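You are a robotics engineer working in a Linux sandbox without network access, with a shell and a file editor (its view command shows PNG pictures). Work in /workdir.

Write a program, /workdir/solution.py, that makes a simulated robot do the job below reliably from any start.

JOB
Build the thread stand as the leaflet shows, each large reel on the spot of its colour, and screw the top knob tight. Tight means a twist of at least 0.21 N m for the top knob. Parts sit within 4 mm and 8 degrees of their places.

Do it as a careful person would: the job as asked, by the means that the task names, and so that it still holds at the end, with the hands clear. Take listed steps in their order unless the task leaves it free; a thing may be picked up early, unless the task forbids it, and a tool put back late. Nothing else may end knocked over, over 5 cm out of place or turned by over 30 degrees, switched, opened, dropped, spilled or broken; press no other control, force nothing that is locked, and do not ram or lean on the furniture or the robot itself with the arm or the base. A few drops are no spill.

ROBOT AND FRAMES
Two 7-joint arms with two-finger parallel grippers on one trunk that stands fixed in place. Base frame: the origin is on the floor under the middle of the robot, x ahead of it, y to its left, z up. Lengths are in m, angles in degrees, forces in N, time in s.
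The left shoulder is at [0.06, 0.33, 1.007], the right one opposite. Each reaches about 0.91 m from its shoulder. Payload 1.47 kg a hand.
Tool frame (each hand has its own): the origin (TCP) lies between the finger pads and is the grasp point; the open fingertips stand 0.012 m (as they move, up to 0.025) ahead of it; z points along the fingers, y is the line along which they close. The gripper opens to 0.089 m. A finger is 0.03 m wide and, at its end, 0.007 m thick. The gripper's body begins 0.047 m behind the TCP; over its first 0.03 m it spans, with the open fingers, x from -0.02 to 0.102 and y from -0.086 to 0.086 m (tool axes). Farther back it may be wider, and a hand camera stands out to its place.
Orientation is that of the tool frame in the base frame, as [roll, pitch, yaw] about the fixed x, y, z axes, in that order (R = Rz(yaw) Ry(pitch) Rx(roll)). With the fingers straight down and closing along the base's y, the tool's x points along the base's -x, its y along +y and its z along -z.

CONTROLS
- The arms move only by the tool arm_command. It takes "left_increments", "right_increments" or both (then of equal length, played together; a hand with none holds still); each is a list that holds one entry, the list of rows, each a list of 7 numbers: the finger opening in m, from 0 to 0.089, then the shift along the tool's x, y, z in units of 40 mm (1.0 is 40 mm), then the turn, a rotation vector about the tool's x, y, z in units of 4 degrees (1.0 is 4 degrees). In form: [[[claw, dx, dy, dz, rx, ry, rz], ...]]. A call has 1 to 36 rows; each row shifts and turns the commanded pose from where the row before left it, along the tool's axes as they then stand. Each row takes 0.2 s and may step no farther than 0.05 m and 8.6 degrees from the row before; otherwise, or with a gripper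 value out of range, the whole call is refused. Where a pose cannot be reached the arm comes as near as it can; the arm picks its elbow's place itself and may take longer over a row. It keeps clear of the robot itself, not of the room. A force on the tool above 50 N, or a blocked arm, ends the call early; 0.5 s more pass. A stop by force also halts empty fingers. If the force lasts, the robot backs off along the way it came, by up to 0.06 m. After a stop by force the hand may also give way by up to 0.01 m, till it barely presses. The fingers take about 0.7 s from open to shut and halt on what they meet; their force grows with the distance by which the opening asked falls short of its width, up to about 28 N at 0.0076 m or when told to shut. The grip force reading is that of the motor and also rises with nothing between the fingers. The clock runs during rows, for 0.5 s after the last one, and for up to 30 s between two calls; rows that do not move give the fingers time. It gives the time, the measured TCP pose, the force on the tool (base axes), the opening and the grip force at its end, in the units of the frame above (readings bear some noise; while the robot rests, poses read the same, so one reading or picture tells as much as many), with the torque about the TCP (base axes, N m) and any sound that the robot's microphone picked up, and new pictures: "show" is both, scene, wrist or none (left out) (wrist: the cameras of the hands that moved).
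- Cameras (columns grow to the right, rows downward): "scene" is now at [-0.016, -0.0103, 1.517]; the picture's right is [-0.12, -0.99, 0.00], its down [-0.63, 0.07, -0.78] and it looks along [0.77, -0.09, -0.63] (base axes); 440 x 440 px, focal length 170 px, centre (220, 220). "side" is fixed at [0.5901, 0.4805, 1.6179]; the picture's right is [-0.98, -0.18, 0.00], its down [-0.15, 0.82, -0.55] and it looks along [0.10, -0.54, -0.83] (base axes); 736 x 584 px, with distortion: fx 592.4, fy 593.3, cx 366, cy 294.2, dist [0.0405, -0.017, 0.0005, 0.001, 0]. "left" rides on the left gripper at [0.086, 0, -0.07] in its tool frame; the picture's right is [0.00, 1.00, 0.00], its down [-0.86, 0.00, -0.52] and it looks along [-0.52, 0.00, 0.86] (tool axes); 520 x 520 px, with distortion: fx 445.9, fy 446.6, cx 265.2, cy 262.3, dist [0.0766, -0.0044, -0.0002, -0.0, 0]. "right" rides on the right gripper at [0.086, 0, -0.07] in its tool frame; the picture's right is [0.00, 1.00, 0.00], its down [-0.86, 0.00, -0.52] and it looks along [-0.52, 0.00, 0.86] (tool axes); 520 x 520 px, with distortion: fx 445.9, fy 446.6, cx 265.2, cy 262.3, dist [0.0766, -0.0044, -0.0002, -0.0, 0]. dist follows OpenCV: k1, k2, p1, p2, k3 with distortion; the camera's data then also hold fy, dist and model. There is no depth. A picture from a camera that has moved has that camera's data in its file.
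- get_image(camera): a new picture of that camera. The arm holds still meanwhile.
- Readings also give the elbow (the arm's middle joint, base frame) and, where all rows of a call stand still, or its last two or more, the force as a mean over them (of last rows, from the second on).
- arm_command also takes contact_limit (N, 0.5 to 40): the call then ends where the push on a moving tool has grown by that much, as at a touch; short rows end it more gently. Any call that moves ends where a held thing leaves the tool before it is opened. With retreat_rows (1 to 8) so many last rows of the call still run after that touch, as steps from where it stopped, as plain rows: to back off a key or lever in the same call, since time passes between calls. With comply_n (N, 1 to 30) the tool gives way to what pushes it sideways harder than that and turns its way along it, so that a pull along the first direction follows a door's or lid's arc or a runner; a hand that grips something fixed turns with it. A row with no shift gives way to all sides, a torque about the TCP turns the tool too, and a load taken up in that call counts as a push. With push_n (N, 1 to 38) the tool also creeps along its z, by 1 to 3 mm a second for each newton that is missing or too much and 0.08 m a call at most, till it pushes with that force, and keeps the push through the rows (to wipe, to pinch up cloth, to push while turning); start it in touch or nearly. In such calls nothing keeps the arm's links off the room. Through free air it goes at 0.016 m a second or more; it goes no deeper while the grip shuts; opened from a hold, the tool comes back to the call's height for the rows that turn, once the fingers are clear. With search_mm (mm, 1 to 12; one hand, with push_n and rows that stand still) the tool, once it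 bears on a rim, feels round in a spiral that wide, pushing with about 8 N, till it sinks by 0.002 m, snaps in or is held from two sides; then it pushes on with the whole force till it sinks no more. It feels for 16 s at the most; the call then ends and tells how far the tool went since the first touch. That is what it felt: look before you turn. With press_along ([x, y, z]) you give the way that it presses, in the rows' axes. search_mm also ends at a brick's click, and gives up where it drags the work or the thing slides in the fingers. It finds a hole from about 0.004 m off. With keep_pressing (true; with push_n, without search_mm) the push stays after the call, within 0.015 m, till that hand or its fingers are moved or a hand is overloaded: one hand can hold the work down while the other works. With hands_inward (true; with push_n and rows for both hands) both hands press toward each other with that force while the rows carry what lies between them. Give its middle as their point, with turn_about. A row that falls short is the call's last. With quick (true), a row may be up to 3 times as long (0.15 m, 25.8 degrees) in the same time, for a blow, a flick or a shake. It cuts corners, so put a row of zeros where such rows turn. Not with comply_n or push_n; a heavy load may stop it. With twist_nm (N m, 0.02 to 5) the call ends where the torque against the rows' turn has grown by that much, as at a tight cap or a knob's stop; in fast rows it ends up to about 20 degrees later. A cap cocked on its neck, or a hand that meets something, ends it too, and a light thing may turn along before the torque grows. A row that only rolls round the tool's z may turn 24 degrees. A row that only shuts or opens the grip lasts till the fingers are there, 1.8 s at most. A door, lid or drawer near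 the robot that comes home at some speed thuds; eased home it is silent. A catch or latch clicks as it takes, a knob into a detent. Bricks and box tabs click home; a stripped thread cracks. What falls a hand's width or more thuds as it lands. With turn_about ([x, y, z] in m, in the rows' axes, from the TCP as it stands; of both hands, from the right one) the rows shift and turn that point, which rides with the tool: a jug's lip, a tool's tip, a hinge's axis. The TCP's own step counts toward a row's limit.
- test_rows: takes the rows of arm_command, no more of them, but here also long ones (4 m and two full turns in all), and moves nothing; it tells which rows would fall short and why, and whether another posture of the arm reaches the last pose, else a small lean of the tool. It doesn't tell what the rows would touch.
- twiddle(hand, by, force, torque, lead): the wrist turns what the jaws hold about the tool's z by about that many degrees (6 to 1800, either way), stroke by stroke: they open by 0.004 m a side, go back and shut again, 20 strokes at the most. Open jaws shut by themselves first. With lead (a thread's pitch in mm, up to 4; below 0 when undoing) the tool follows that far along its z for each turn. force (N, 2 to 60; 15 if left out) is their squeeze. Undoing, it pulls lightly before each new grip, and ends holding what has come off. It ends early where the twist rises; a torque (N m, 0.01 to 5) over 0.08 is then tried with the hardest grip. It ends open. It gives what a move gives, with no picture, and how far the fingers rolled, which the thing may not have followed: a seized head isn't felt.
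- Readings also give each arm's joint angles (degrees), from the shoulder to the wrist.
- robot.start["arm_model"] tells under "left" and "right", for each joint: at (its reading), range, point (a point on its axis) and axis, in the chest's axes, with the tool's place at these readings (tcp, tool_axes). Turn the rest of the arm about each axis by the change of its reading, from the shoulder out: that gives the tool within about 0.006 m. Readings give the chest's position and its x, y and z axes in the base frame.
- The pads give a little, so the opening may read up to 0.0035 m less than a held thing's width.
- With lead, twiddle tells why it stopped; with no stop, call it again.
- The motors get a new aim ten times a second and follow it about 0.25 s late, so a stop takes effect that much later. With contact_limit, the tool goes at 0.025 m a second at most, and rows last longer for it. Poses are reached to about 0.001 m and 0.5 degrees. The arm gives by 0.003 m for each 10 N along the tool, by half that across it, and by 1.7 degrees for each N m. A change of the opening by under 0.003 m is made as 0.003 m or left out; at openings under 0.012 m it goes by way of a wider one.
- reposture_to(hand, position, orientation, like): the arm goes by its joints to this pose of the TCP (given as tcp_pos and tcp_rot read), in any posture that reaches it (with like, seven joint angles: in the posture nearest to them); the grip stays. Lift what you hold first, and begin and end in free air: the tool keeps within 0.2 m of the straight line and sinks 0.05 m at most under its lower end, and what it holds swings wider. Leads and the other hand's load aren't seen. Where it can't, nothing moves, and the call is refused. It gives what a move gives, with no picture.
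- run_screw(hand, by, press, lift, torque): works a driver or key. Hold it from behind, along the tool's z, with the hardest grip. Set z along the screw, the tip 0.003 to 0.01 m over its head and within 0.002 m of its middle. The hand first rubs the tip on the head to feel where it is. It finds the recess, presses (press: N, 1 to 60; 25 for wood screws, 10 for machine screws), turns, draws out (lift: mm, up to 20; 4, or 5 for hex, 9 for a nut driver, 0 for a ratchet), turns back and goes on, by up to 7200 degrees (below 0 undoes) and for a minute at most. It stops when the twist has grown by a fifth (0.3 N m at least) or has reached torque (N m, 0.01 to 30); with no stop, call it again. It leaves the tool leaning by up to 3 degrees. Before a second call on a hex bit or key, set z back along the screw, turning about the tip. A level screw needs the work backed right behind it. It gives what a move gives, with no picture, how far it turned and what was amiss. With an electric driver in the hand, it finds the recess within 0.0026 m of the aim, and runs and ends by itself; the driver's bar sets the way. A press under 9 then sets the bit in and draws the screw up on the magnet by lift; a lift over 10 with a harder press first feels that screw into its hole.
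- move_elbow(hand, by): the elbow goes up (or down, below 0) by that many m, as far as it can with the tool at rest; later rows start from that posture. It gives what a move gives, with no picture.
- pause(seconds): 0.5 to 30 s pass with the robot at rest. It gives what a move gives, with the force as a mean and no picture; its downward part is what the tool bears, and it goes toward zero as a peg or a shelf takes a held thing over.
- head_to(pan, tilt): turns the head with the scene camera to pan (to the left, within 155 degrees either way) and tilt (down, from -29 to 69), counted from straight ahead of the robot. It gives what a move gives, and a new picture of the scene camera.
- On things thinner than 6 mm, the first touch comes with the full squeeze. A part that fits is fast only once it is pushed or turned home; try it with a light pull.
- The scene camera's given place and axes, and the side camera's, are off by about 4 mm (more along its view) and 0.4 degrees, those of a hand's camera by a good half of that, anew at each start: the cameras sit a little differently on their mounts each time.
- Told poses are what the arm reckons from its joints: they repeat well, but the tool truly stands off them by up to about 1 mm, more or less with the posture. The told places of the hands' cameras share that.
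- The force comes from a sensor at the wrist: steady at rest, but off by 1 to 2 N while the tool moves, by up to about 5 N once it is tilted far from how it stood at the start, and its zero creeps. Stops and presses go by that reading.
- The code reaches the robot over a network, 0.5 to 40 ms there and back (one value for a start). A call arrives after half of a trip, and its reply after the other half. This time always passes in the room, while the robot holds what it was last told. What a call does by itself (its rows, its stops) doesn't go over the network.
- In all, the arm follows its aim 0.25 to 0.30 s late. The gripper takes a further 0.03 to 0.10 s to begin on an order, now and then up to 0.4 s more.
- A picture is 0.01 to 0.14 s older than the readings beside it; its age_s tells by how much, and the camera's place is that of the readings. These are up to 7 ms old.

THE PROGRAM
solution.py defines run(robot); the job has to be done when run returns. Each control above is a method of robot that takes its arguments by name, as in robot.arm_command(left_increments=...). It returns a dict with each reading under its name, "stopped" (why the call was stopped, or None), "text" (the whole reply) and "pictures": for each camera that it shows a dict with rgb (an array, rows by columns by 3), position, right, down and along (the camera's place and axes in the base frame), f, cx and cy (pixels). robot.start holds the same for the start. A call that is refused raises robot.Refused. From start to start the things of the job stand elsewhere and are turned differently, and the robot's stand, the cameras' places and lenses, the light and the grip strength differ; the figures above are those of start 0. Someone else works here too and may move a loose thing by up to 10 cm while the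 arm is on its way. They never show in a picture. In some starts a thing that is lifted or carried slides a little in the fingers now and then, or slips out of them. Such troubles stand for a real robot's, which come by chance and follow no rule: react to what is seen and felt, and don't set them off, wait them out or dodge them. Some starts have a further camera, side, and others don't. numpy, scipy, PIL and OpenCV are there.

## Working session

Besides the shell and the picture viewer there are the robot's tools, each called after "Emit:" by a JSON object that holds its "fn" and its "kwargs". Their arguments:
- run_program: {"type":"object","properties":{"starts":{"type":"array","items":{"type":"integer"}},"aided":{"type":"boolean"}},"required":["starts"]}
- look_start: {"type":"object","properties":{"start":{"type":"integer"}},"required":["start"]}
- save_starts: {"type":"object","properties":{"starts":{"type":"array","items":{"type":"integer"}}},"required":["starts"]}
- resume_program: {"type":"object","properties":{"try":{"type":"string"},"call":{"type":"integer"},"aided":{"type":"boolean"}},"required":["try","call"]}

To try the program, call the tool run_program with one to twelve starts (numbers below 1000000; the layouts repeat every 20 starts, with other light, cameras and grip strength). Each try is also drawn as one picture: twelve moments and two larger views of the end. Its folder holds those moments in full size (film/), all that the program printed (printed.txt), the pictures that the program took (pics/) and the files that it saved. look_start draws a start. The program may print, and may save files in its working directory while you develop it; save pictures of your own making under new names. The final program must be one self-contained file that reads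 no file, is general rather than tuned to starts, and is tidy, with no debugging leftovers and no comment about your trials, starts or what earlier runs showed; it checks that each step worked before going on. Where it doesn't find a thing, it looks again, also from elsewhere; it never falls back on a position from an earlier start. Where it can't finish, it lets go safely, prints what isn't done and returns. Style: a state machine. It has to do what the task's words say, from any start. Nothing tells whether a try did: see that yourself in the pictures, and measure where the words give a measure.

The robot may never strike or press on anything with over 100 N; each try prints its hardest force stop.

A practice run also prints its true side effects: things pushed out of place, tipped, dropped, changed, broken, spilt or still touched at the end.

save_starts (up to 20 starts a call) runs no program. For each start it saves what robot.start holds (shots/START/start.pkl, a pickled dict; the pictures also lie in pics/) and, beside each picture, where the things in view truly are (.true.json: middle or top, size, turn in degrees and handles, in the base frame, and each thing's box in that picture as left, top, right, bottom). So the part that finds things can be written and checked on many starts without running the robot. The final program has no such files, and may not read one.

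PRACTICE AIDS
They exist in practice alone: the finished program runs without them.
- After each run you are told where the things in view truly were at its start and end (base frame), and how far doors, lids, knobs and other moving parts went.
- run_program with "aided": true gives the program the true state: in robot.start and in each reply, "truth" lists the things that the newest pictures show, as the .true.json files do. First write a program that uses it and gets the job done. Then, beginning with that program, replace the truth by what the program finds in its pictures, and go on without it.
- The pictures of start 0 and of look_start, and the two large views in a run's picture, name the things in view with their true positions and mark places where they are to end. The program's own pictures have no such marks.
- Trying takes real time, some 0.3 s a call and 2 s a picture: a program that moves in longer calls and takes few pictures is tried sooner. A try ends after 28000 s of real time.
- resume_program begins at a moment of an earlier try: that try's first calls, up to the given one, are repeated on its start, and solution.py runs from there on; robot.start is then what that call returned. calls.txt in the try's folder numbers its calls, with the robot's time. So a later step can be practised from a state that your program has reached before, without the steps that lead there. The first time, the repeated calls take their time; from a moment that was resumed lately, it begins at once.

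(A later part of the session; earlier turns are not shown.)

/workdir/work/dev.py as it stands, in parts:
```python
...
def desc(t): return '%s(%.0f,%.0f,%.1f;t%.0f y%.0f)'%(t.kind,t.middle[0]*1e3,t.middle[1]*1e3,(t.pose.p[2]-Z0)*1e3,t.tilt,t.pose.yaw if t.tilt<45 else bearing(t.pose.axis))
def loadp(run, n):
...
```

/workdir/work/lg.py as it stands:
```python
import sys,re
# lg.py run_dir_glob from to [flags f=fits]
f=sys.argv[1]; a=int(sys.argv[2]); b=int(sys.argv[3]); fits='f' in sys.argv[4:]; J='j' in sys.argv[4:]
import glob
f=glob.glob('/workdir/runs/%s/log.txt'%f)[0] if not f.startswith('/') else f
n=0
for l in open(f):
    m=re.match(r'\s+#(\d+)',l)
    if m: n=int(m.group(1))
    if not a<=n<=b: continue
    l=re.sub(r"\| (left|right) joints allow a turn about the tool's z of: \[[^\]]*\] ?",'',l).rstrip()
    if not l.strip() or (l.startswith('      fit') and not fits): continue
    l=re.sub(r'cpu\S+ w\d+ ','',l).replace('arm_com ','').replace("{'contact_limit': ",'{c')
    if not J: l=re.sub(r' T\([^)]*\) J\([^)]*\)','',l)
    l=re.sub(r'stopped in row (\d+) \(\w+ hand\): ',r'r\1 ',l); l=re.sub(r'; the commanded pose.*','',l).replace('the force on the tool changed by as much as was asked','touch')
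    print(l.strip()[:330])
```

Emit:
{"fn": "run_program", "kwargs": {"starts": [112,113,114,115,116,117,118,119,120,121,122,123]}}

```text
start 112: the program ran to its end; ended at 745 s after 393 calls; force stops 0; side effects: none; picture: runs/012_start112/film.png
truly, at the start (base frame, m): red cotton reel middle [0.625, 0.205, 0.774], turned -90.0 degrees; yellow cotton reel middle [0.71, 0.13, 0.774], turned -90.0 degrees; green cotton reel middle [0.625, 0.13, 0.774], turned -90.0 degrees; blue cotton reel middle [0.71, 0.28, 0.774], turned -90.0 degrees; black cotton reel middle [0.71, 0.205, 0.774], turned -90.0 degrees; turned column middle [0.765, -0.37, 0.786], turned -90.0 degrees; upper tier middle [0.73, -0.255, 0.772], turned -90.0 degrees; small cream reel middle [0.605, -0.205, 0.766], turned -90.0 degrees; small cream reel middle [0.605, -0.265, 0.766], turned -90.0 degrees; small cream reel middle [0.605, -0.325, 0.766], turned -90.0 degrees; small cream reel middle [0.605, -0.385, 0.766], turned -90.0 degrees; red pincushion middle [0.685, -0.385, 0.767], turned -90.0 degrees; top knob middle [0.625, 0.28, 0.76], turned -90.0 degrees
truly, at the end (base frame, m): red cotton reel middle [0.592, -0.057, 0.798], turned -103.0 degrees; yellow cotton reel middle [0.644, -0.13, 0.798], turned -87.0 degrees; green cotton reel middle [0.73, -0.102, 0.798], turned -90.0 degrees; blue cotton reel middle [0.73, -0.013, 0.798], turned -145.0 degrees; black cotton reel middle [0.646, 0.015, 0.798], turned -100.0 degrees; turned column middle [0.668, -0.057, 0.81], turned -60.0 degrees; upper tier middle [0.669, -0.057, 0.871], turned -91.0 degrees; small cream reel middle [0.715, -0.058, 0.881], turned -66.0 degrees; small cream reel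 middle [0.669, -0.104, 0.881], turned -2.0 degrees; small cream reel middle [0.669, -0.01, 0.881], turned -16.0 degrees; small cream reel middle [0.623, -0.057, 0.881], turned -76.0 degrees; red pincushion middle [0.669, -0.058, 0.904], turned -45.0 degrees; top knob middle [0.669, -0.058, 0.933], turned -123.0 degrees
Setback: the yellow slipped out of the right hand
The yellow reel is in place.
The green reel is in place.
The black reel is in place.
The red reel is in place.
The blue reel is in place.
The column is in place.
The upper tier is in place.
DROP lower small
Setback: the small slipped out of the right hand
The small reel 1 is in place.
The small reel 4 is in place.
The small reel 2 is in place.
The small reel 3 is in place.
DROP lower cushion
Setback: the cushion slipped out of the right hand
The pincushion is in place.
The top knob is tight.
The stand is built; its knob takes 0.46 N m.
END t745 calls 393

start 113: the program ran to its end; ended at 1405 s after 434 calls; force stops 0; side effects: reel black on the floor; picture: runs/012_start113/film.png
truly, at the start (base frame, m): red cotton reel middle [0.625, 0.205, 0.774], turned -90.0 degrees; yellow cotton reel middle [0.71, 0.13, 0.774], turned -90.0 degrees; green cotton reel middle [0.625, 0.13, 0.774], turned -90.0 degrees; blue cotton reel middle [0.71, 0.28, 0.774], turned -90.0 degrees; black cotton reel middle [0.71, 0.205, 0.774], turned -90.0 degrees; turned column middle [0.765, -0.37, 0.786], turned -90.0 degrees; upper tier middle [0.73, -0.255, 0.772], turned -90.0 degrees; small cream reel middle [0.605, -0.205, 0.766], turned -90.0 degrees; small cream reel middle [0.605, -0.265, 0.766], turned -90.0 degrees; small cream reel middle [0.605, -0.325, 0.766], turned -90.0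 degrees; small cream reel middle [0.605, -0.385, 0.766], turned -90.0 degrees; red pincushion middle [0.685, -0.385, 0.767], turned -90.0 degrees; top knob middle [0.625, 0.28, 0.76], turned -90.0 degrees
truly, at the end (base frame, m): red cotton reel middle [0.597, -0.072, 0.798], turned -104.0 degrees; yellow cotton reel middle [0.649, -0.143, 0.798], turned -98.0 degrees; green cotton reel middle [0.735, -0.116, 0.798], turned -90.0 degrees; blue cotton reel middle [0.734, -0.027, 0.798], turned -134.0 degrees; black cotton reel middle [0.317, 0.356, 0.017], turned -11.0 degrees; turned column middle [0.764, -0.37, 0.786], turned -90.0 degrees; upper tier middle [0.729, -0.255, 0.772], turned -90.0 degrees; small cream reel middle [0.604, -0.205, 0.766], turned -90.0 degrees; small cream reel middle [0.604, -0.265, 0.766], turned -90.0 degrees; small cream reel middle [0.604, -0.325, 0.766], turned -90.0 degrees; small cream reel middle [0.604, -0.385, 0.766], turned -90.0 degrees; red pincushion middle [0.684, -0.385, 0.767], turned -90.0 degrees; top knob middle [0.624, 0.28, 0.76], turned -90.0 degrees
The yellow reel is in place.
The green reel is in place.
DROP align black
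Setback: the black slipped out of the left hand
The red reel is in place.
The blue reel is in place.
  ~~~~~~~~~~~~~~~~~~~~~~~~~~~~~~~~~~~~~^^^^^
  File "solution.py", line 1553, in run
    state = state()
  File "solution.py", line 2049, in wrapped
    return fn()
  File "solution.py", line 1700, in survey
    view = close or self.look_down(xy)
                    ~~~~~~~~~~~~~~^^^^
  File "solution.py", line 1606, in look_down
    return self.look_at(np.r_[xy, self.scene.level or SURVEY_HEIGHT - SURVEY_DISTANCE], SURVEY_DISTANCE)
           ~~~~~~~~~~~~^^^^^^^^^^^^^^^^^^^^^^^^^^^^^^^^^^^^^^^^^^^^^^^^^^^^^^^^^^^^^^^^^^^^^^^^^^^^^^^^^
  File "solution.py", line 1603, in look_at
    return arm.look()
           ~~~~~~~~^^
  File "solution.py", line 977, in look
    picture = self.robot.get_image(camera=self.side)['pictures'][self.side]
              ~~~~~~~~~~~~~~~~~~~~^^^^^^^^^^^^^^^^^^
  File "solution.py", line 2002, in call
    raise RuntimeError('dev abort')
RuntimeError: dev abort

END t1405 calls 434

start 114: the program ran to its end; ended at 757 s after 394 calls; force stops 0; side effects: none; picture: runs/012_start114/film.png
truly, at the start (base frame, m): red cotton reel middle [0.625, 0.205, 0.774], turned -90.0 degrees; yellow cotton reel middle [0.71, 0.13, 0.774], turned -90.0 degrees; green cotton reel middle [0.625, 0.13, 0.774], turned -90.0 degrees; blue cotton reel middle [0.71, 0.28, 0.774], turned -90.0 degrees; black cotton reel middle [0.71, 0.205, 0.774], turned -90.0 degrees; turned column middle [0.765, -0.37, 0.786], turned -90.0 degrees; upper tier middle [0.73, -0.255, 0.772], turned -90.0 degrees; small cream reel middle [0.605, -0.205, 0.766], turned -90.0 degrees; small cream reel middle [0.605, -0.265, 0.766], turned -90.0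 degrees; small cream reel middle [0.605, -0.325, 0.766], turned -90.0 degrees; small cream reel middle [0.605, -0.385, 0.766], turned -90.0 degrees; red pincushion middle [0.685, -0.385, 0.767], turned -90.0 degrees; top knob middle [0.625, 0.28, 0.76], turned -90.0 degrees; blue felt board middle [0.74, -0.05, 0.744], turned -90.0 degrees; thread stand base middle [0.8, -0.05, 0.842], turned -90.0 degrees
truly, at the end (base frame, m): red cotton reel middle [0.588, -0.069, 0.798], turned -103.0 degrees; yellow cotton reel middle [0.642, -0.14, 0.798], turned -103.0 degrees; green cotton reel middle [0.726, -0.11, 0.798], turned -88.0 degrees; blue cotton reel middle [0.724, -0.021, 0.798], turned -134.0 degrees; black cotton reel middle [0.638, 0.004, 0.798], turned -98.0 degrees; turned column middle [0.663, -0.067, 0.81], turned -59.0 degrees; upper tier middle [0.663, -0.067, 0.871], turned -89.0 degrees; small cream reel middle [0.71, -0.065, 0.881], turned -70.0 degrees; small cream reel middle [0.665, -0.114, 0.881], turned -11.0 degrees; small cream reel middle [0.663, -0.019, 0.881], turned -11.0 degrees; small cream reel middle [0.616, -0.068, 0.881], turned -71.0 degrees; red pincushion middle [0.664, -0.067, 0.904], turned -40.0 degrees; top knob middle [0.663, -0.067, 0.933], turned -92.0 degrees
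The yellow reel is in place.
The green reel is in place.
The black reel is in place.
The red reel is in place.
DROP lower blue
Setback: the blue slipped out of the left hand
The blue reel is in place.
The column is in place.
DROP align tier
Setback: the tier slipped out of the right hand
The upper tier is in place.
The small reel 1 is in place.
The small reel 4 is in place.
The small reel 2 is in place.
The small reel 3 is in place.
The pincushion is in place.
DROP align knob
Setback: the knob slipped out of the right hand
The top knob is tight.
The stand is built; its knob takes 0.44 N m.
END t757 calls 394

start 115: the program ran to its end; ended at 711 s after 370 calls; force stops 0; side effects: none; picture: runs/012_start115/film.png
truly, at the start (base frame, m): red cotton reel middle [0.625, 0.205, 0.774], turned -90.0 degrees; yellow cotton reel middle [0.71, 0.13, 0.774], turned -90.0 degrees; green cotton reel middle [0.625, 0.13, 0.774], turned -90.0 degrees; blue cotton reel middle [0.71, 0.28, 0.774], turned -90.0 degrees; black cotton reel middle [0.71, 0.205, 0.774], turned -90.0 degrees; turned column middle [0.765, -0.37, 0.786], turned -90.0 degrees; upper tier middle [0.73, -0.255, 0.772], turned -90.0 degrees; small cream reel middle [0.605, -0.205, 0.766], turned -90.0 degrees; small cream reel middle [0.605, -0.265, 0.766], turned -90.0 degrees; small cream reel middle [0.605, -0.325, 0.766], turned -90.0 degrees; small cream reel middle [0.605, -0.385, 0.766], turned -90.0 degrees; red pincushion middle [0.685, -0.385, 0.767], turned -90.0 degrees; top knob middle [0.625, 0.28, 0.76], turned -90.0 degrees; blue felt board middle [0.74, -0.05, 0.744], turned -90.0 degrees
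truly, at the end (base frame, m): red cotton reel middle [0.599, -0.079, 0.798], turned -105.0 degrees; yellow cotton reel middle [0.651, -0.15, 0.798], turned -98.0 degrees; green cotton reel middle [0.736, -0.122, 0.798], turned -93.0 degrees; blue cotton reel middle [0.735, -0.034, 0.798], turned -135.0 degrees; black cotton reel middle [0.651, -0.006, 0.798], turned -100.0 degrees; turned column middle [0.675, -0.078, 0.81], turned -60.0 degrees; upper tier middle [0.674, -0.078, 0.871], turned -90.0 degrees; small cream reel middle [0.722, -0.078, 0.881], turned -97.0 degrees; small cream reel middle [0.675, -0.124, 0.881], turned -16.0 degrees; small cream reel middle [0.675, -0.032, 0.881], turned -76.0 degrees; small cream reel middle [0.628, -0.078, 0.881], turned -75.0 degrees; red pincushion middle [0.674, -0.078, 0.904], turned -51.0 degrees; top knob middle [0.674, -0.078, 0.933], turned -165.0 degrees
The yellow reel is in place.
DROP lower green
Setback: the green slipped out of the right hand
The green reel is in place.
The black reel is in place.
The red reel is in place.
The blue reel is in place.
The column is in place.
The upper tier is in place.
The small reel 1 is in place.
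The small reel 4 is in place.
The small reel 2 is in place.
The small reel 3 is in place.
DROP lower cushion
Setback: the cushion slipped out of the right hand
The pincushion is in place.
The top knob is tight.
The stand is built; its knob takes 0.45 N m.
END t711 calls 370

start 116: the program ran to its end; ended at 718 s after 375 calls; force stops 0; side effects: none; picture: runs/012_start116/film.png
truly, at the start (base frame, m): red cotton reel middle [0.625, 0.205, 0.774], turned -90.0 degrees; yellow cotton reel middle [0.71, 0.13, 0.774], turned -90.0 degrees; green cotton reel middle [0.625, 0.13, 0.774], turned -90.0 degrees; blue cotton reel middle [0.71, 0.28, 0.774], turned -90.0 degrees; black cotton reel middle [0.71, 0.205, 0.774], turned -90.0 degrees; turned column middle [0.765, -0.37, 0.786], turned -90.0 degrees; upper tier middle [0.73, -0.255, 0.772], turned -90.0 degrees; small cream reel middle [0.605, -0.205, 0.766], turned -90.0 degrees; small cream reel middle [0.605, -0.265, 0.766], turned -90.0 degrees; small cream reel middle [0.605, -0.325, 0.766], turned -90.0 degrees; small cream reel middle [0.605, -0.385, 0.766], turned -90.0 degrees; red pincushion middle [0.685, -0.385, 0.767], turned -90.0 degrees; top knob middle [0.625, 0.28, 0.76], turned -90.0 degrees
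truly, at the end (base frame, m): red cotton reel middle [0.594, -0.069, 0.798], turned -106.0 degrees; yellow cotton reel middle [0.647, -0.142, 0.798], turned -98.0 degrees; green cotton reel middle [0.731, -0.114, 0.798], turned -90.0 degrees; blue cotton reel middle [0.731, -0.026, 0.798], turned -135.0 degrees; black cotton reel middle [0.646, 0.002, 0.798], turned -116.0 degrees; turned column middle [0.668, -0.07, 0.81], turned -59.0 degrees; upper tier middle [0.669, -0.069, 0.871], turned -91.0 degrees; small cream reel middle [0.717, -0.07, 0.881], turned -97.0 degrees; small cream reel middle [0.669, -0.116, 0.881], turned -16.0 degrees; small cream reel middle [0.669, -0.022, 0.881], turned -16.0 degrees; small cream reel middle [0.623, -0.068, 0.881], turned -74.0 degrees; red pincushion middle [0.67, -0.069, 0.904], turned -47.0 degrees; top knob middle [0.669, -0.069, 0.933], turned -132.0 degrees
The yellow reel is in place.
DROP lower green
Setback: the green slipped out of the right hand
The green reel is in place.
The black reel is in place.
The red reel is in place.
The blue reel is in place.
The column is in place.
The upper tier is in place.
The small reel 1 is in place.
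The small reel 4 is in place.
The small reel 2 is in place.
The small reel 3 is in place.
DROP lower cushion
Setback: the cushion slipped out of the right hand
The pincushion is in place.
The top knob is tight.
The stand is built; its knob takes 0.40 N m.
END t718 calls 375

start 117: the program ran to its end; ended at 751 s after 393 calls; force stops 0; side effects: none; picture: runs/012_start117/film.png
truly, at the start (base frame, m): red cotton reel middle [0.625, 0.205, 0.774], turned -90.0 degrees; yellow cotton reel middle [0.71, 0.13, 0.774], turned -90.0 degrees; green cotton reel middle [0.625, 0.13, 0.774], turned -90.0 degrees; blue cotton reel middle [0.71, 0.28, 0.774], turned -90.0 degrees; black cotton reel middle [0.71, 0.205, 0.774], turned -90.0 degrees; turned column middle [0.765, -0.37, 0.786], turned -90.0 degrees; upper tier middle [0.73, -0.255, 0.772], turned -90.0 degrees; small cream reel middle [0.605, -0.205, 0.766], turned -90.0 degrees; small cream reel middle [0.605, -0.265, 0.766], turned -90.0 degrees; small cream reel middle [0.605, -0.325, 0.766], turned -90.0 degrees; small cream reel middle [0.605, -0.385, 0.766], turned -90.0 degrees; red pincushion middle [0.685, -0.385, 0.767], turned -90.0 degrees; top knob middle [0.625, 0.28, 0.76], turned -90.0 degrees
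truly, at the end (base frame, m): red cotton reel middle [0.589, -0.06, 0.798], turned -104.0 degrees; yellow cotton reel middle [0.641, -0.132, 0.798], turned -98.0 degrees; green cotton reel middle [0.726, -0.104, 0.798], turned -91.0 degrees; blue cotton reel middle [0.725, -0.015, 0.798], turned -149.0 degrees; black cotton reel middle [0.641, 0.011, 0.798], turned -98.0 degrees; turned column middle [0.664, -0.06, 0.81], turned -60.0 degrees; upper tier middle [0.664, -0.06, 0.871], turned -89.0 degrees; small cream reel middle [0.711, -0.06, 0.881], turned -68.0 degrees; small cream reel middle [0.666, -0.107, 0.881], turned -23.0 degrees; small cream reel middle [0.663, -0.014, 0.881], turned -7.0 degrees; small cream reel middle [0.617, -0.062, 0.881], turned -74.0 degrees; red pincushion middle [0.664, -0.06, 0.904], turned -45.0 degrees; top knob middle [0.664, -0.06, 0.933], turned -147.0 degrees
DROP align green
Setback: the green slipped out of the right hand
The green reel is in place.
The yellow reel is in place.
The black reel is in place.
The red reel is in place.
The blue reel is in place.
The column is in place.
DROP lower tier
Setback: the tier slipped out of the right hand
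The upper tier is in place.
The small reel 1 is in place.
The small reel 4 is in place.
The small reel 2 is in place.
The small reel 3 is in place.
The pincushion is in place.
DROP align knob
Setback: the knob slipped out of the right hand
The top knob is tight.
The stand is built; its knob takes 0.44 N m.
END t751 calls 393

start 118: the program ran to its end; ended at 1402 s after 558 calls; force stops 0; side effects: none; picture: runs/012_start118/film.png
truly, at the start (base frame, m): red cotton reel middle [0.625, 0.205, 0.774], turned -90.0 degrees; yellow cotton reel middle [0.71, 0.13, 0.774], turned -90.0 degrees; green cotton reel middle [0.625, 0.13, 0.774], turned -90.0 degrees; blue cotton reel middle [0.71, 0.28, 0.774], turned -90.0 degrees; black cotton reel middle [0.71, 0.205, 0.774], turned -90.0 degrees; turned column middle [0.765, -0.37, 0.786], turned -90.0 degrees; upper tier middle [0.73, -0.255, 0.772], turned -90.0 degrees; small cream reel middle [0.605, -0.205, 0.766], turned -90.0 degrees; small cream reel middle [0.605, -0.265, 0.766], turned -90.0 degrees; small cream reel middle [0.605, -0.325, 0.766], turned -90.0 degrees; small cream reel middle [0.605, -0.385, 0.766], turned -90.0 degrees; red pincushion middle [0.685, -0.385, 0.767], turned -90.0 degrees; top knob middle [0.625, 0.28, 0.76], turned -90.0 degrees
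truly, at the end (base frame, m): red cotton reel middle [0.596, -0.073, 0.798], turned -105.0 degrees; yellow cotton reel middle [0.647, -0.147, 0.798], turned -98.0 degrees; green cotton reel middle [0.733, -0.12, 0.798], turned -90.0 degrees; blue cotton reel middle [0.734, -0.031, 0.798], turned -150.0 degrees; black cotton reel middle [0.65, -0.003, 0.798], turned -97.0 degrees; turned column middle [0.671, -0.076, 0.81], turned 94.0 degrees; upper tier middle [0.672, -0.075, 0.871], turned -91.0 degrees; small cream reel middle [0.719, -0.077, 0.881], turned -80.0 degrees; small cream reel middle [0.671, -0.122, 0.881], turned -16.0 degrees; small cream reel middle [0.673, -0.027, 0.881], turned -90.0 degrees; small cream reel middle [0.604, -0.385, 0.766], turned -90.0 degrees; red pincushion middle [0.684, -0.385, 0.767], turned -90.0 degrees; top knob middle [0.624, 0.28, 0.76], turned -90.0 degrees; thread stand leaflet middle [1.074, -0.035, 0.873], turned -88.0 degrees; blue felt board middle [0.739, -0.05, 0.744], turned -90.0 degrees; thread stand base middle [0.672, -0.075, 0.842], turned -91.0 degrees
The yellow reel is in place.
The green reel is in place.
The black reel is in place.
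The red reel is in place.
The blue reel is in place.
Setback: the column slipped out of the right hand
The column is in place.
DROP lower tier
Setback: the tier slipped out of the right hand
The upper tier is in place.
DROP lower small
Setback: the small slipped out of the right hand
The small reel 1 is in place.
The small reel 4 is in place.
The small reel 2 is in place.

  File "solution.py", line 1719, in examine
    view = self.look_at(thing.middle, 0.2, headings=self.planner.headings(thing), tilts=(60, 0, 55, 10))
  File "solution.py", line 1602, in look_at
    self.travel(arm, stance, WIDE_OPEN)
    ~~~~~~~~~~~^^^^^^^^^^^^^^^^^^^^^^^^
  File "solution.py", line 1596, in travel
    self.planner.go(arm, stance)
    ~~~~~~~~~~~~~~~^^^^^^^^^^^^^
  File "solution.py", line 1522, in go
    arm.move(path)
    ~~~~~~~~^^^^^^
  File "solution.py", line 913, in move
    if self.follow([*path, path[-1]], step):
       ~~~~~~~~~~~^^^^^^^^^^^^^^^^^^^^^^^^^
  File "solution.py", line 905, in follow
    stopped = self.command(poses[first:first + rows], **options)
  File "solution.py", line 890, in command
    reply = self.robot.arm_command(**increments, **options)
  File "solution.py", line 2002, in call
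    raise RuntimeError('dev abort')
RuntimeError: dev abort

END t1402 calls 558

start 119: the program ran to its end; ended at 775 s after 420 calls; force stops 0; side effects: none; picture: runs/012_start119/film.png
truly, at the start (base frame, m): red cotton reel middle [0.625, 0.205, 0.774], turned -90.0 degrees; yellow cotton reel middle [0.71, 0.13, 0.774], turned -90.0 degrees; green cotton reel middle [0.625, 0.13, 0.774], turned -90.0 degrees; blue cotton reel middle [0.71, 0.28, 0.774], turned -90.0 degrees; black cotton reel middle [0.71, 0.205, 0.774], turned -90.0 degrees; turned column middle [0.765, -0.37, 0.786], turned -90.0 degrees; upper tier middle [0.73, -0.255, 0.772], turned -90.0 degrees; small cream reel middle [0.605, -0.205, 0.766], turned -90.0 degrees; small cream reel middle [0.605, -0.265, 0.766], turned -90.0 degrees; small cream reel middle [0.605, -0.325, 0.766], turned -90.0 degrees; small cream reel middle [0.605, -0.385, 0.766], turned -90.0 degrees; red pincushion middle [0.685, -0.385, 0.767], turned -90.0 degrees; top knob middle [0.625, 0.28, 0.76], turned -90.0 degrees
truly, at the end (base frame, m): red cotton reel middle [0.596, -0.068, 0.798], turned -137.0 degrees; yellow cotton reel middle [0.648, -0.14, 0.798], turned -98.0 degrees; green cotton reel middle [0.732, -0.113, 0.798], turned -90.0 degrees; blue cotton reel middle [0.733, -0.025, 0.798], turned -150.0 degrees; black cotton reel middle [0.648, 0.003, 0.798], turned -91.0 degrees; turned column middle [0.671, -0.069, 0.81], turned -60.0 degrees; upper tier middle [0.671, -0.068, 0.871], turned -91.0 degrees; small cream reel middle [0.718, -0.069, 0.881], turned -90.0 degrees; small cream reel middle [0.67, -0.115, 0.881], turned -16.0 degrees; small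 cream reel middle [0.672, -0.022, 0.881], turned -90.0 degrees; small cream reel middle [0.625, -0.067, 0.881], turned -75.0 degrees; red pincushion middle [0.671, -0.068, 0.904], turned -44.0 degrees; top knob middle [0.671, -0.069, 0.933], turned -164.0 degrees
The yellow reel is in place.
The green reel is in place.
Setback: the fingers met something above the black
The black reel is in place.
The red reel is in place.
The blue reel is in place.
The column is in place.
DROP align tier
Setback: the tier slipped out of the right hand
The upper tier is in place.
DROP lower small
Setback: the small slipped out of the right hand
The small reel 1 is in place.
The small reel 4 is in place.
The small reel 2 is in place.
The small reel 3 is in place.
DROP lower cushion
Setback: the cushion slipped out of the right hand
The pincushion is in place.
The top knob is tight.
The stand is built; its knob takes 0.44 N m.
END t775 calls 420

start 120: the program ran to its end; ended at 784 s after 419 calls; force stops 0; side effects: none; picture: runs/012_start120/film.png
truly, at the start (base frame, m): red cotton reel middle [0.625, 0.205, 0.774], turned -90.0 degrees; yellow cotton reel middle [0.71, 0.13, 0.774], turned -90.0 degrees; green cotton reel middle [0.625, 0.13, 0.774], turned -90.0 degrees; blue cotton reel middle [0.71, 0.28, 0.774], turned -90.0 degrees; black cotton reel middle [0.71, 0.205, 0.774], turned -90.0 degrees; turned column middle [0.765, -0.37, 0.786], turned -90.0 degrees; upper tier middle [0.73, -0.255, 0.772], turned -90.0 degrees; small cream reel middle [0.605, -0.205, 0.766], turned -90.0 degrees; small cream reel middle [0.605, -0.265, 0.766], turned -90.0 degrees; small cream reel middle [0.605, -0.325, 0.766], turned -90.0 degrees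; small cream reel middle [0.605, -0.385, 0.766], turned -90.0 degrees; red pincushion middle [0.685, -0.385, 0.767], turned -90.0 degrees; top knob middle [0.625, 0.28, 0.76], turned -90.0 degrees; blue felt board middle [0.74, -0.05, 0.744], turned -90.0 degrees; thread stand base middle [0.8, -0.05, 0.842], turned -90.0 degrees
truly, at the end (base frame, m): red cotton reel middle [0.593, -0.077, 0.798], turned -103.0 degrees; yellow cotton reel middle [0.648, -0.147, 0.798], turned -101.0 degrees; green cotton reel middle [0.731, -0.116, 0.798], turned -78.0 degrees; blue cotton reel middle [0.728, -0.028, 0.798], turned -133.0 degrees; black cotton reel middle [0.641, -0.003, 0.798], turned -96.0 degrees; turned column middle [0.669, -0.074, 0.81], turned -58.0 degrees; upper tier middle [0.668, -0.074, 0.871], turned -87.0 degrees; small cream reel middle [0.716, -0.071, 0.881], turned -105.0 degrees; small cream reel middle [0.671, -0.121, 0.881], turned -21.0 degrees; small cream reel middle [0.666, -0.027, 0.881], turned -79.0 degrees; small cream reel middle [0.62, -0.077, 0.881], turned -71.0 degrees; red pincushion middle [0.668, -0.073, 0.904], turned -63.0 degrees; top knob middle [0.668, -0.074, 0.933], turned -89.0 degrees
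The yellow reel is in place.
DROP align green
Setback: the green slipped out of the right hand
The green reel is in place.
The black reel is in place.
The red reel is in place.
The blue reel is in place.
The column is in place.
DROP align tier
Setback: the tier slipped out of the right hand
The upper tier is in place.
The small reel 1 is in place.
The small reel 4 is in place.
The small reel 2 is in place.
The small reel 3 is in place.
The pincushion is in place.
DROP lower knob
Setback: the knob slipped out of the right hand
The top knob is tight.
The stand is built; its knob takes 0.28 N m.
END t784 calls 418

start 121: the program ran to its end; ended at 757 s after 389 calls; force stops 0; side effects: none; picture: runs/012_start121/film.png
truly, at the start (base frame, m): red cotton reel middle [0.625, 0.205, 0.774], turned -90.0 degrees; yellow cotton reel middle [0.71, 0.13, 0.774], turned -90.0 degrees; green cotton reel middle [0.625, 0.13, 0.774], turned -90.0 degrees; blue cotton reel middle [0.71, 0.28, 0.774], turned -90.0 degrees; black cotton reel middle [0.71, 0.205, 0.774], turned -90.0 degrees; turned column middle [0.765, -0.37, 0.786], turned -90.0 degrees; upper tier middle [0.73, -0.255, 0.772], turned -90.0 degrees; small cream reel middle [0.605, -0.205, 0.766], turned -90.0 degrees; small cream reel middle [0.605, -0.265, 0.766], turned -90.0 degrees; small cream reel middle [0.605, -0.325, 0.766], turned -90.0 degrees; small cream reel middle [0.605, -0.385, 0.766], turned -90.0 degrees; red pincushion middle [0.685, -0.385, 0.767], turned -90.0 degrees; top knob middle [0.625, 0.28, 0.76], turned -90.0 degrees; blue felt board middle [0.74, -0.05, 0.744], turned -90.0 degrees
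truly, at the end (base frame, m): red cotton reel middle [0.598, -0.075, 0.798], turned -105.0 degrees; yellow cotton reel middle [0.65, -0.147, 0.798], turned -98.0 degrees; green cotton reel middle [0.735, -0.121, 0.798], turned -90.0 degrees; blue cotton reel middle [0.736, -0.03, 0.798], turned -135.0 degrees; black cotton reel middle [0.651, -0.003, 0.798], turned -97.0 degrees; turned column middle [0.673, -0.076, 0.81], turned -75.0 degrees; upper tier middle [0.673, -0.076, 0.871], turned -90.0 degrees; small cream reel middle [0.72, -0.076, 0.881], turned -88.0 degrees; small cream reel middle [0.674, -0.122, 0.881], turned -15.0 degrees; small cream reel middle [0.674, -0.029, 0.881], turned -75.0 degrees; small cream reel middle [0.627, -0.075, 0.881], turned -75.0 degrees; red pincushion middle [0.673, -0.075, 0.904], turned -45.0 degrees; top knob middle [0.674, -0.076, 0.933], turned -149.0 degrees
The yellow reel is in place.
The green reel is in place.
The black reel is in place.
The red reel is in place.
The blue reel is in place.
DROP lower column
Setback: the column slipped out of the right hand
The column is in place.
The upper tier is in place.
DROP lower small
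Setback: the small slipped out of the right hand
The small reel 1 is in place.
The small reel 4 is in place.
The small reel 2 is in place.
The small reel 3 is in place.
DROP lower cushion
Setback: the cushion slipped out of the right hand
The pincushion is in place.
The top knob is tight.
The stand is built; its knob takes 0.41 N m.
END t757 calls 389

start 122: the program ran to its end; ended at 1105 s after 570 calls; force stops 0; side effects: none; picture: runs/012_start122/film.png
truly, at the start (base frame, m): red cotton reel middle [0.625, 0.205, 0.774], turned -90.0 degrees; yellow cotton reel middle [0.71, 0.13, 0.774], turned -90.0 degrees; green cotton reel middle [0.625, 0.13, 0.774], turned -90.0 degrees; blue cotton reel middle [0.71, 0.28, 0.774], turned -90.0 degrees; black cotton reel middle [0.71, 0.205, 0.774], turned -90.0 degrees; turned column middle [0.765, -0.37, 0.786], turned -90.0 degrees; upper tier middle [0.73, -0.255, 0.772], turned -90.0 degrees; small cream reel middle [0.605, -0.205, 0.766], turned -90.0 degrees; small cream reel middle [0.605, -0.265, 0.766], turned -90.0 degrees; small cream reel middle [0.605, -0.325, 0.766], turned -90.0 degrees; small cream reel middle [0.605, -0.385, 0.766], turned -90.0 degrees; red pincushion middle [0.685, -0.385, 0.767], turned -90.0 degrees; top knob middle [0.625, 0.28, 0.76], turned -90.0 degrees; blue felt board middle [0.74, -0.05, 0.744], turned -90.0 degrees
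truly, at the end (base frame, m): red cotton reel middle [0.582, -0.081, 0.798], turned -108.0 degrees; yellow cotton reel middle [0.631, -0.155, 0.798], turned -102.0 degrees; green cotton reel middle [0.716, -0.132, 0.798], turned -88.0 degrees; blue cotton reel middle [0.721, -0.044, 0.798], turned -132.0 degrees; black cotton reel middle [0.638, -0.012, 0.798], turned -116.0 degrees; turned column middle [0.657, -0.085, 0.81], turned -50.0 degrees; upper tier middle [0.658, -0.085, 0.871], turned -94.0 degrees; small cream reel middle [0.704, -0.088, 0.881], turned -87.0 degrees; small cream reel middle [0.654, -0.132, 0.881], turned -20.0 degrees; small cream reel middle [0.66, -0.038, 0.881], turned -33.0 degrees; small cream reel middle [0.611, -0.082, 0.881], turned -83.0 degrees; red pincushion middle [0.657, -0.085, 0.904], turned -49.0 degrees; top knob middle [0.658, -0.085, 0.933], turned -147.0 degrees
The yellow reel is in place.
The green reel is in place.
The black reel is in place.
The red reel is in place.
The blue reel is in place.
The column is in place.
DROP align tier
Setback: the tier slipped out of the right hand
The upper tier is in place.
DROP align small
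Setback: the small slipped out of the right hand
The small reel 1 is in place.
The small reel 4 is in place.
The small reel 2 is in place.
The small reel 3 is in place.
The pincushion is in place.
DROP lower knob
Setback: the right hand did not arrive
Setback: the knob slipped out of the right hand
Setback: the knob slipped out of the right hand
Setback: the knob slipped out of the right hand
Setback: the knob slipped out of the right hand
Setback: the knob slipped out of the right hand
Setback: the knob slipped out of the right hand
Setback: the knob slipped out of the right hand
Setback: the knob slipped out of the right hand
The top knob is tight.
The stand is built; its knob takes 0.29 N m.
END t1105 calls 570

start 123: the program ran to its end; ended at 754 s after 378 calls; force stops 0; side effects: none; picture: runs/012_start123/film.png
truly, at the start (base frame, m): red cotton reel middle [0.625, 0.205, 0.774], turned -90.0 degrees; yellow cotton reel middle [0.71, 0.13, 0.774], turned -90.0 degrees; green cotton reel middle [0.625, 0.13, 0.774], turned -90.0 degrees; blue cotton reel middle [0.71, 0.28, 0.774], turned -90.0 degrees; black cotton reel middle [0.71, 0.205, 0.774], turned -90.0 degrees; turned column middle [0.765, -0.37, 0.786], turned -90.0 degrees; upper tier middle [0.73, -0.255, 0.772], turned -90.0 degrees; small cream reel middle [0.605, -0.205, 0.766], turned -90.0 degrees; small cream reel middle [0.605, -0.265, 0.766], turned -90.0 degrees; small cream reel middle [0.605, -0.325, 0.766], turned -90.0 degrees; small cream reel middle [0.605, -0.385, 0.766], turned -90.0 degrees; red pincushion middle [0.685, -0.385, 0.767], turned -90.0 degrees; top knob middle [0.625, 0.28, 0.76], turned -90.0 degrees
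truly, at the end (base frame, m): red cotton reel middle [0.593, -0.053, 0.798], turned -105.0 degrees; yellow cotton reel middle [0.646, -0.125, 0.798], turned -100.0 degrees; green cotton reel middle [0.73, -0.099, 0.798], turned -90.0 degrees; blue cotton reel middle [0.732, -0.01, 0.798], turned -116.0 degrees; black cotton reel middle [0.647, 0.019, 0.798], turned -99.0 degrees; turned column middle [0.67, -0.055, 0.81], turned -60.0 degrees; upper tier middle [0.67, -0.054, 0.871], turned -91.0 degrees; small cream reel middle [0.717, -0.054, 0.881], turned -78.0 degrees; small cream reel middle [0.669, -0.1, 0.881], turned -16.0 degrees; small cream reel middle [0.671, -0.008, 0.881], turned -16.0 degrees; small cream reel middle [0.624, -0.053, 0.881], turned -76.0 degrees; red pincushion middle [0.67, -0.055, 0.904], turned -47.0 degrees; top knob middle [0.67, -0.054, 0.933], turned 168.0 degrees
The yellow reel is in place.
The green reel is in place.
The black reel is in place.
The red reel is in place.
The blue reel is in place.
The column is in place.
The upper tier is in place.
DROP align small
Setback: the small slipped out of the right hand
The small reel 1 is in place.
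The small reel 4 is in place.
The small reel 2 is in place.
The small reel 3 is in place.
DROP lower cushion
Setback: the cushion slipped out of the right hand
The pincushion is in place.
The top knob is tight.
The stand is built; its knob takes 0.35 N m.
END t754 calls 378
```

```bash
cd /workdir; F='s/ w[^ ]* / /; s/ J(.*)//'; grep -A400 "DROP lower small" runs/012_start118/log.txt | grep -E "^==|SETBACK|fit small|pic" | sed -e "$F" | cut -c1-150 | awk 'NR>0' | grep -vE "^== (choose|carry|lower|grasp)" | sed -n '1,110p'
```

```text
   SETBACK the small slipped out of the right hand
== recover t1241 right small(720.0,-78.3,941.2;t0.2 y0) pitch20 -> small reel 1 small(719.8,-77.8,862.1;t0.0 y-3)
== survey t1243 
   #487 pic right cpu0.0
== examine t1249 
== approach t1249 right small(720.5,-77.5,861.4;t0.7 y0) pitch20 -> small reel 1 small(719.9,-76.5,862.1;t0.0 y-1)
   #495 pic right cpu0.0
      fit small(720.5,-77.5,861.4;t0.7 y0) -> (720.1,-77.3,862.1;t0.6 y0) s0.76 n210 v1.00
== approach t1272 right small(604.8,-265.6,748.5;t0.1 y0) pitch20 -> small reel 4 small(671.7,-122.1,862.1;t0.0 y-2)
   #502 pic right cpu0.0
      fit small(604.4,-325.8,748.2;t0.1 y0) -> (604.8,-325.6,748.1;t0.1 y0) s0.79 n120 v0.60
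      fit small(604.8,-265.6,748.5;t0.1 y0) -> (604.9,-265.7,747.7;t0.1 y0) s0.85 n224 v1.00
== align t1292 right small(671.7,-122.8,915.2;t0.2 y75) pitch20 -> small reel 4 small(671.7,-122.1,862.1;t0.0 y-2)
   #508 pic right cpu0.0
      fit small(671.7,-122.8,915.2;t0.2 y75) -> (671.8,-123.2,916.1;t0.7 y75) s0.71 n168 v0.71
== release t1296 right small(672.2,-122.4,863.2;t0.4 y75) pitch20 -> small reel 4 small(671.8,-122.4,862.1;t0.0 y-1)
   #514 pic right cpu0.0
      fit small(672.5,-122.2,862.5;t0.0 y76) -> (672.0,-122.4,862.8;t0.7 y76) s0.79 n216 v1.00
== approach t1298 left small(604.8,-325.6,748.5;t0.1 y0) pitch47 -> small reel 2 small(673.5,-28.2,862.5;t0.0 y-1)
   #523 pic left cpu0.0
      fit small(604.8,-325.6,748.5;t0.1 y0) -> (605.0,-325.3,749.5;t0.1 y0) s0.92 n199 v1.00
== align t1324 left small(672.9,-27.1,914.6;t0.1 y-0) pitch47 -> small reel 2 small(673.5,-28.2,862.5;t0.0 y-1)
   #531 pic left cpu0.0
      fit small(672.9,-27.1,914.6;t0.1 y-0) -> (672.9,-27.2,913.5;t0.8 y-0) s0.71 n145 v0.79
== release t1329 left small(673.8,-27.4,863.5;t0.7 y-0) pitch47 -> small reel 2 small(673.4,-27.3,862.5;t0.0 y-0)
   #537 pic left cpu0.0
      fit small(673.0,-28.3,862.6;t0.0 y-1) -> (673.5,-27.5,861.9;t0.0 y-1) s0.85 n180 v0.98
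== rethink t1331 
== survey t1331 
   #545 pic left cpu0.0
   #554 pic right cpu0.0
== examine t1386 
```

```bash
cd /workdir; grep -E "^==|SETBACK|left the tool" runs/012_start118/log.txt | cut -c1-150 | grep -vE "^== (choose|lower|grasp)" | awk '/carry.*column/{f=1} f' | head -50; tail -12 runs/012_start118/log.txt | tail -1 | cut -c1-900
```

```text
== carry t219 right column(764.7,-370.8,748.7;t0.0 y0) pitch47 -> column column(672.3,-75.3,771.5;t0.0 y-1)
   #151 t225 cpu0.0 w14 arm_com r n36  -> p(805.7,-121.6,833.6) r(-179.7,-47.0,19.3) gap0.0 F(-0.9,-0.4,-0.1) T(0.04,-0.11,0.04) J(10,50,8,89,2,-6,-10
   SETBACK the column slipped out of the right hand
== recover t225 right column(812.2,-119.0,761.1;t0.2 y20) pitch47 -> column column(672.3,-75.3,771.5;t0.0 y-1)
== survey t227 
== examine t234 
== rethink t260 
== survey t260 
== examine t480 
== survey t510 
== examine t518 
== survey t564 
== survey t730 
== examine t898 
== survey t926 
== examine t988 
== survey t1020 
== examine t1071 
== approach t1090 right column(883.7,-99.5,761.9;t90.6 y-129) pitch-43 ->  column(850.0,-241.6,747.5;t0.0 y0)
== carry t1107 right column(883.7,-99.8,762.4;t90.8 y-128) pitch-43 ->  column(850.0,-241.6,747.5;t0.0 y0)
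== align t1118 right column(849.3,-241.5,759.8;t0.2 y-30) pitch-43 ->  column(850.0,-241.6,747.5;t0.0 y0)
== release t1124 right column(850.4,-239.9,748.8;t1.0 y-30) pitch-43 ->  column(850.0,-241.6,747.5;t0.0 y0)
== approach t1127 right column(851.3,-240.5,748.1;t0.4 y-30) pitch47 -> column column(673.6,-76.1,771.8;t0.0 y-1)
== carry t1141 right column(849.7,-240.7,748.6;t0.3 y-30) pitch47 -> column column(673.6,-76.1,771.8;t0.0 y-1)
== align t1148 right column(672.9,-76.7,954.3;t0.3 y-15) pitch47 -> column column(673.6,-76.1,771.8;t0.0 y-1)
== release t1158 right column(673.3,-75.8,773.4;t0.4 y-15) pitch47 -> column column(673.3,-75.4,771.8;t0.0 y-1)
== approach t1161 right tier(730.2,-256.4,748.9;t0.2 y-0) pitch47 -> upper tier tier(672.7,-75.5,847.1;t0.0 y-1)
== carry t1172 right tier(729.9,-256.0,748.8;t0.1 y-0) pitch47 -> upper tier tier(672.7,-75.5,847.1;t0.0 y-1)
== align t1178 right tier(672.0,-74.3,955.6;t0.1 y-1) pitch47 -> upper tier tier(672.7,-75.5,847.1;t0.0 y-1)
   SETBACK the tier slipped out of the right hand
== recover t1185 right tier(672.6,-75.5,981.7;t0.4 y-1) pitch47 -> upper tier tier(672.8,-76.1,847.1;t0.0 y-1)
== survey t1187 
== examine t1193 
== approach t1193 right tier(672.7,-75.7,848.3;t0.1 y-1) pitch47 -> upper tier tier(672.8,-76.1,847.1;t0.0 y-1)
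== approach t1216 right small(604.5,-205.0,748.5;t0.0 y-0) pitch20 -> small reel 1 small(719.8,-76.9,862.1;t0.0 y-1)
== carry t1228 right small(604.8,-205.5,748.3;t0.4 y0) pitch20 -> small reel 1 small(719.8,-76.9,862.1;t0.0 y-1)
== align t1233 right small(719.9,-76.8,913.9;t0.1 y0) pitch20 -> small reel 1 small(719.8,-76.9,862.1;t0.0 y-1)
   SETBACK the small slipped out of the right hand
== recover t1241 right small(720.0,-78.3,941.2;t0.2 y0) pitch20 -> small reel 1 small(719.8,-77.8,862.1;t0.0 y-3)
== survey t1243 
== examine t1249 
== approach t1249 right small(720.5,-77.5,861.4;t0.7 y0) pitch20 -> small reel 1 small(719.9,-76.5,862.1;t0.0 y-1)
== approach t1272 right small(604.8,-265.6,748.5;t0.1 y0) pitch20 -> small reel 4 small(671.7,-122.1,862.1;t0.0 y-2)
== carry t1286 right small(604.9,-265.5,747.7;t0.1 y0) pitch20 -> small reel 4 small(671.7,-122.1,862.1;t0.0 y-2)
== align t1292 right small(671.7,-122.8,915.2;t0.2 y75) pitch20 -> small reel 4 small(671.7,-122.1,862.1;t0.0 y-2)
== release t1296 right small(672.2,-122.4,863.2;t0.4 y75) pitch20 -> small reel 4 small(671.8,-122.4,862.1;t0.0 y-1)
== approach t1298 left small(604.8,-325.6,748.5;t0.1 y0) pitch47 -> small reel 2 small(673.5,-28.2,862.5;t0.0 y-1)
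== carry t1315 left small(605.4,-324.8,749.5;t0.1 y0) pitch47 -> small reel 2 small(673.5,-28.2,862.5;t0.0 y-1)
== align t1324 left small(672.9,-27.1,914.6;t0.1 y-0) pitch47 -> small reel 2 small(673.5,-28.2,862.5;t0.0 y-1)
== release t1329 left small(673.8,-27.4,863.5;t0.7 y-0) pitch47 -> small reel 2 small(673.4,-27.3,862.5;t0.0 y-0)
END t1402 ['base(672.1,-75.1,748.6;t0.0 y-1)', 'yellow(647.3,-147.1,772.6;t0.0 y-15)', 'green(733.4,-120.3,772.6;t0.0 y0)', 'red(595.9,-73.3,772.6;t0.0 y-15)', 'black(649.6,-2.7,772.6;t0.0 y-15)', 'blue(734.0,-30.8,772.6;t0.0 y-60)', 'small(671.1,-122.1,862.6;t0.0 y75)', 'small(673.5,-27.5,862.6;t0.0 y-1)', 'column(671.2,-75.9,772.6;t0.0 y-15)', 'tier(672.2,-75.3,847.6;t0.0 y-1)', 'small(718.9,-76.5,862.6;t0.0 y1)', 'small(933.3,134.9,754.6;t75.4 y3)', 'cushion(684.6,-386.0,749.4;t0.0 y0)', 'knob(599.5,-383.9,761.1;t15.0 y-40)']
```

```bash
cd /workdir; export OMP_NUM_THREADS=1 OPENBLAS_NUM_THREADS=1; cat > work/t39.py <<'E'
import sys; sys.path.insert(0,'/workdir/work')
from dev import *
v=loadp('012_start118',537)
print([desc(t)+('*' if t.seat else '') for t in v.things])
for n in (531,523,514,502,495,487):
    print(n,[desc(t) for t in loadp('012_start118',n).things if not t.seat])
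E
python3 work/t39.py; grep -n "rethink" runs/012_start118/log.txt; python3 work/lg.py 012_start118 536 560 f | cut -c1-170 | head -40
```

```text
['base(673,-74,-0.1;t0 y-0)', 'yellow(649,-146,23.9;t0 y-14)*', 'green(735,-119,23.9;t0 y1)*', 'red(597,-73,23.9;t0 y-14)*', 'black(650,-2,23.9;t0 y-14)*', 'blue(734,-29,23.9;t0 y-60)*', 'small(673,-121,113.9;t0 y76)*', 'small(673,-27,113.9;t0 y-0)', 'cushion(686,-386,-0.7;t0 y0)', 'knob(626,281,0.0;t0 y-0)', 'column(672,-75,23.9;t0 y-14)*', 'small(934,175,7.7;t97 y89)', 'tier(673,-74,98.9;t0 y-0)*', 'small(720,-75,113.9;t0 y2)*']
531 ['base(673,-75,-0.2;t0 y-1)', 'small(673,-27,165.9;t0 y-0)', 'cushion(686,-386,-0.9;t0 y0)', 'knob(626,281,-0.1;t0 y-0)', 'small(934,175,7.5;t97 y89)']
523 ['base(673,-75,-0.2;t0 y-1)', 'small(605,-326,-0.2;t0 y0)', 'cushion(684,-385,-1.0;t0 y0)', 'knob(626,281,-0.1;t0 y-0)', 'small(934,175,7.5;t97 y89)']
514 ['base(673,-75,-0.2;t0 y-1)', 'small(672,-122,113.8;t0 y75)', 'small(605,-326,-0.2;t0 y0)', 'cushion(684,-385,-1.0;t0 y0)', 'knob(626,281,-0.1;t0 y-0)', 'small(934,175,7.5;t97 y89)']
502 ['base(673,-75,-0.6;t0 y-2)', 'small(605,-266,-0.2;t0 y0)', 'small(604,-326,-0.5;t0 y0)', 'cushion(684,-385,-1.3;t0 y0)', 'knob(626,281,-0.4;t0 y-0)', 'small(934,175,7.2;t97 y89)']
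495 ['base(673,-76,-0.6;t0 y-1)', 'small(605,-266,-0.2;t0 y0)', 'small(604,-326,-0.5;t0 y0)', 'cushion(684,-385,-1.3;t0 y0)', 'knob(626,281,-0.4;t0 y-0)', 'small(934,175,7.2;t97 y89)', 'small(720,-77,112.7;t1 y0)']
487 ['base(673,-75,-0.6;t0 y-3)', 'small(605,-266,-0.2;t0 y0)', 'small(604,-326,-0.5;t0 y0)', 'cushion(684,-385,-1.3;t0 y0)', 'knob(626,281,-0.4;t0 y-0)', 'small(934,175,7.2;t97 y89)']
315:== rethink t260 
914:== rethink t1331 
#536 t1331 l n3  -> p(668.3,-22.5,946.7) r(179.7,-47.0,-45.1) gap40.1 F(0.1,1.4,0.4)
#537 pic left cpu0.0
fit tier(672.2,-75.3,847.6;t0.0 y-1) -> (672.2,-75.3,848.7;t0.0 y-1) s0.85 n163 v0.41
fit small(673.0,-28.3,862.6;t0.0 y-1) -> (673.5,-27.5,861.9;t0.0 y-1) s0.85 n180 v0.98
== choose t1331 left small(673.5,-27.5,862.6;t0.0 y-1) pitch47 -> small reel 2 small(673.4,-27.3,862.5;t0.0 y-0)
== rethink t1331
== choose t1331
== survey t1331
#539 t1340 l n5  -> p(668.7,-22.2,1028.7) r(179.7,-47.0,-45.1) gap40.1 F(0.3,1.2,0.3)
#540 t1342 repostu l n0  -> p(863.5,193.4,1028.7) r(179.8,-40.1,-15.0) gap40.1 F(-0.1,0.9,0.6)
#541 t1344 l n2  -> p(863.7,193.7,1028.5) r(179.9,-40.1,-15.0) gap88.8 F(-0.2,1.1,0.5)
#542 t1345 l n3  -> p(863.7,193.7,1028.5) r(179.9,-40.1,-15.0) gap88.8 F(0.0,1.1,0.5)
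#544 t1346 l n4  -> p(864.0,193.4,965.2) r(179.9,-40.1,-15.0) gap88.8 F(0.3,1.2,0.3)
#545 pic left cpu0.0
#547 t1378 l n5  -> p(863.4,193.6,1028.8) r(179.9,-40.1,-15.0) gap88.8 F(0.2,0.9,0.6)
#548 t1380 repostu l n0  -> p(449.4,450.0,1099.9) r(179.8,-31.1,0.0) gap88.8 F(0.2,0.9,0.8)
#549 t1382 repostu r n0  -> p(648.3,-385.5,1027.7) r(179.9,-30.7,-0.1) gap40.1 F(0.2,-0.1,-0.7)
#550 t1383 r n2  -> p(648.2,-385.7,1028.7) r(179.8,-30.8,-0.1) gap88.8 F(0.1,0.0,-0.6)
#551 t1384 r n3  -> p(647.0,-386.5,1028.8) r(-179.7,-31.4,0.2) gap88.8 F(0.1,-0.2,-1.0)
#553 t1386 r n3  -> p(647.4,-386.6,975.2) r(-179.7,-31.4,0.2) gap88.8 F(-0.2,0.2,-1.0)
#554 pic right cpu0.0
== examine t1386
#556 t1398 r n4  -> p(647.1,-386.3,1030.2) r(-179.7,-31.4,0.2) gap88.8 F(-0.2,0.0,-1.1)
#557 t1400 repostu r n0  -> p(450.8,-449.3,1100.1) r(179.8,-31.0,0.0) gap88.8 F(0.1,-0.1,-1.1)
#558 t1402 repostu l n0  -> p(871.0,132.2,1029.2) r(180.0,-59.8,2.7) gap88.8 F(0.3,0.7,1.0)
Traceback (most recent call last):
File "solution.py", line 2072, in run
(globals().get('dev_run') or Job.run)(job)
~~~~~~~~~~~~~~~~~~~~~~~~~~~~~~~~~~~~~^^^^^
File "solution.py", line 1553, in run
state = state()
File "solution.py", line 2049, in wrapped
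return fn()
File "solution.py", line 1719, in examine
view = self.look_at(thing.middle, 0.2, headings=self.planner.headings(thing), tilts=(60, 0, 55, 10))
File "solution.py", line 1602, in look_at
self.travel(arm, stance, WIDE_OPEN)
~~~~~~~~~~~^^^^^^^^^^^^^^^^^^^^^^^^
File "solution.py", line 1596, in travel
self.planner.go(arm, stance)
```

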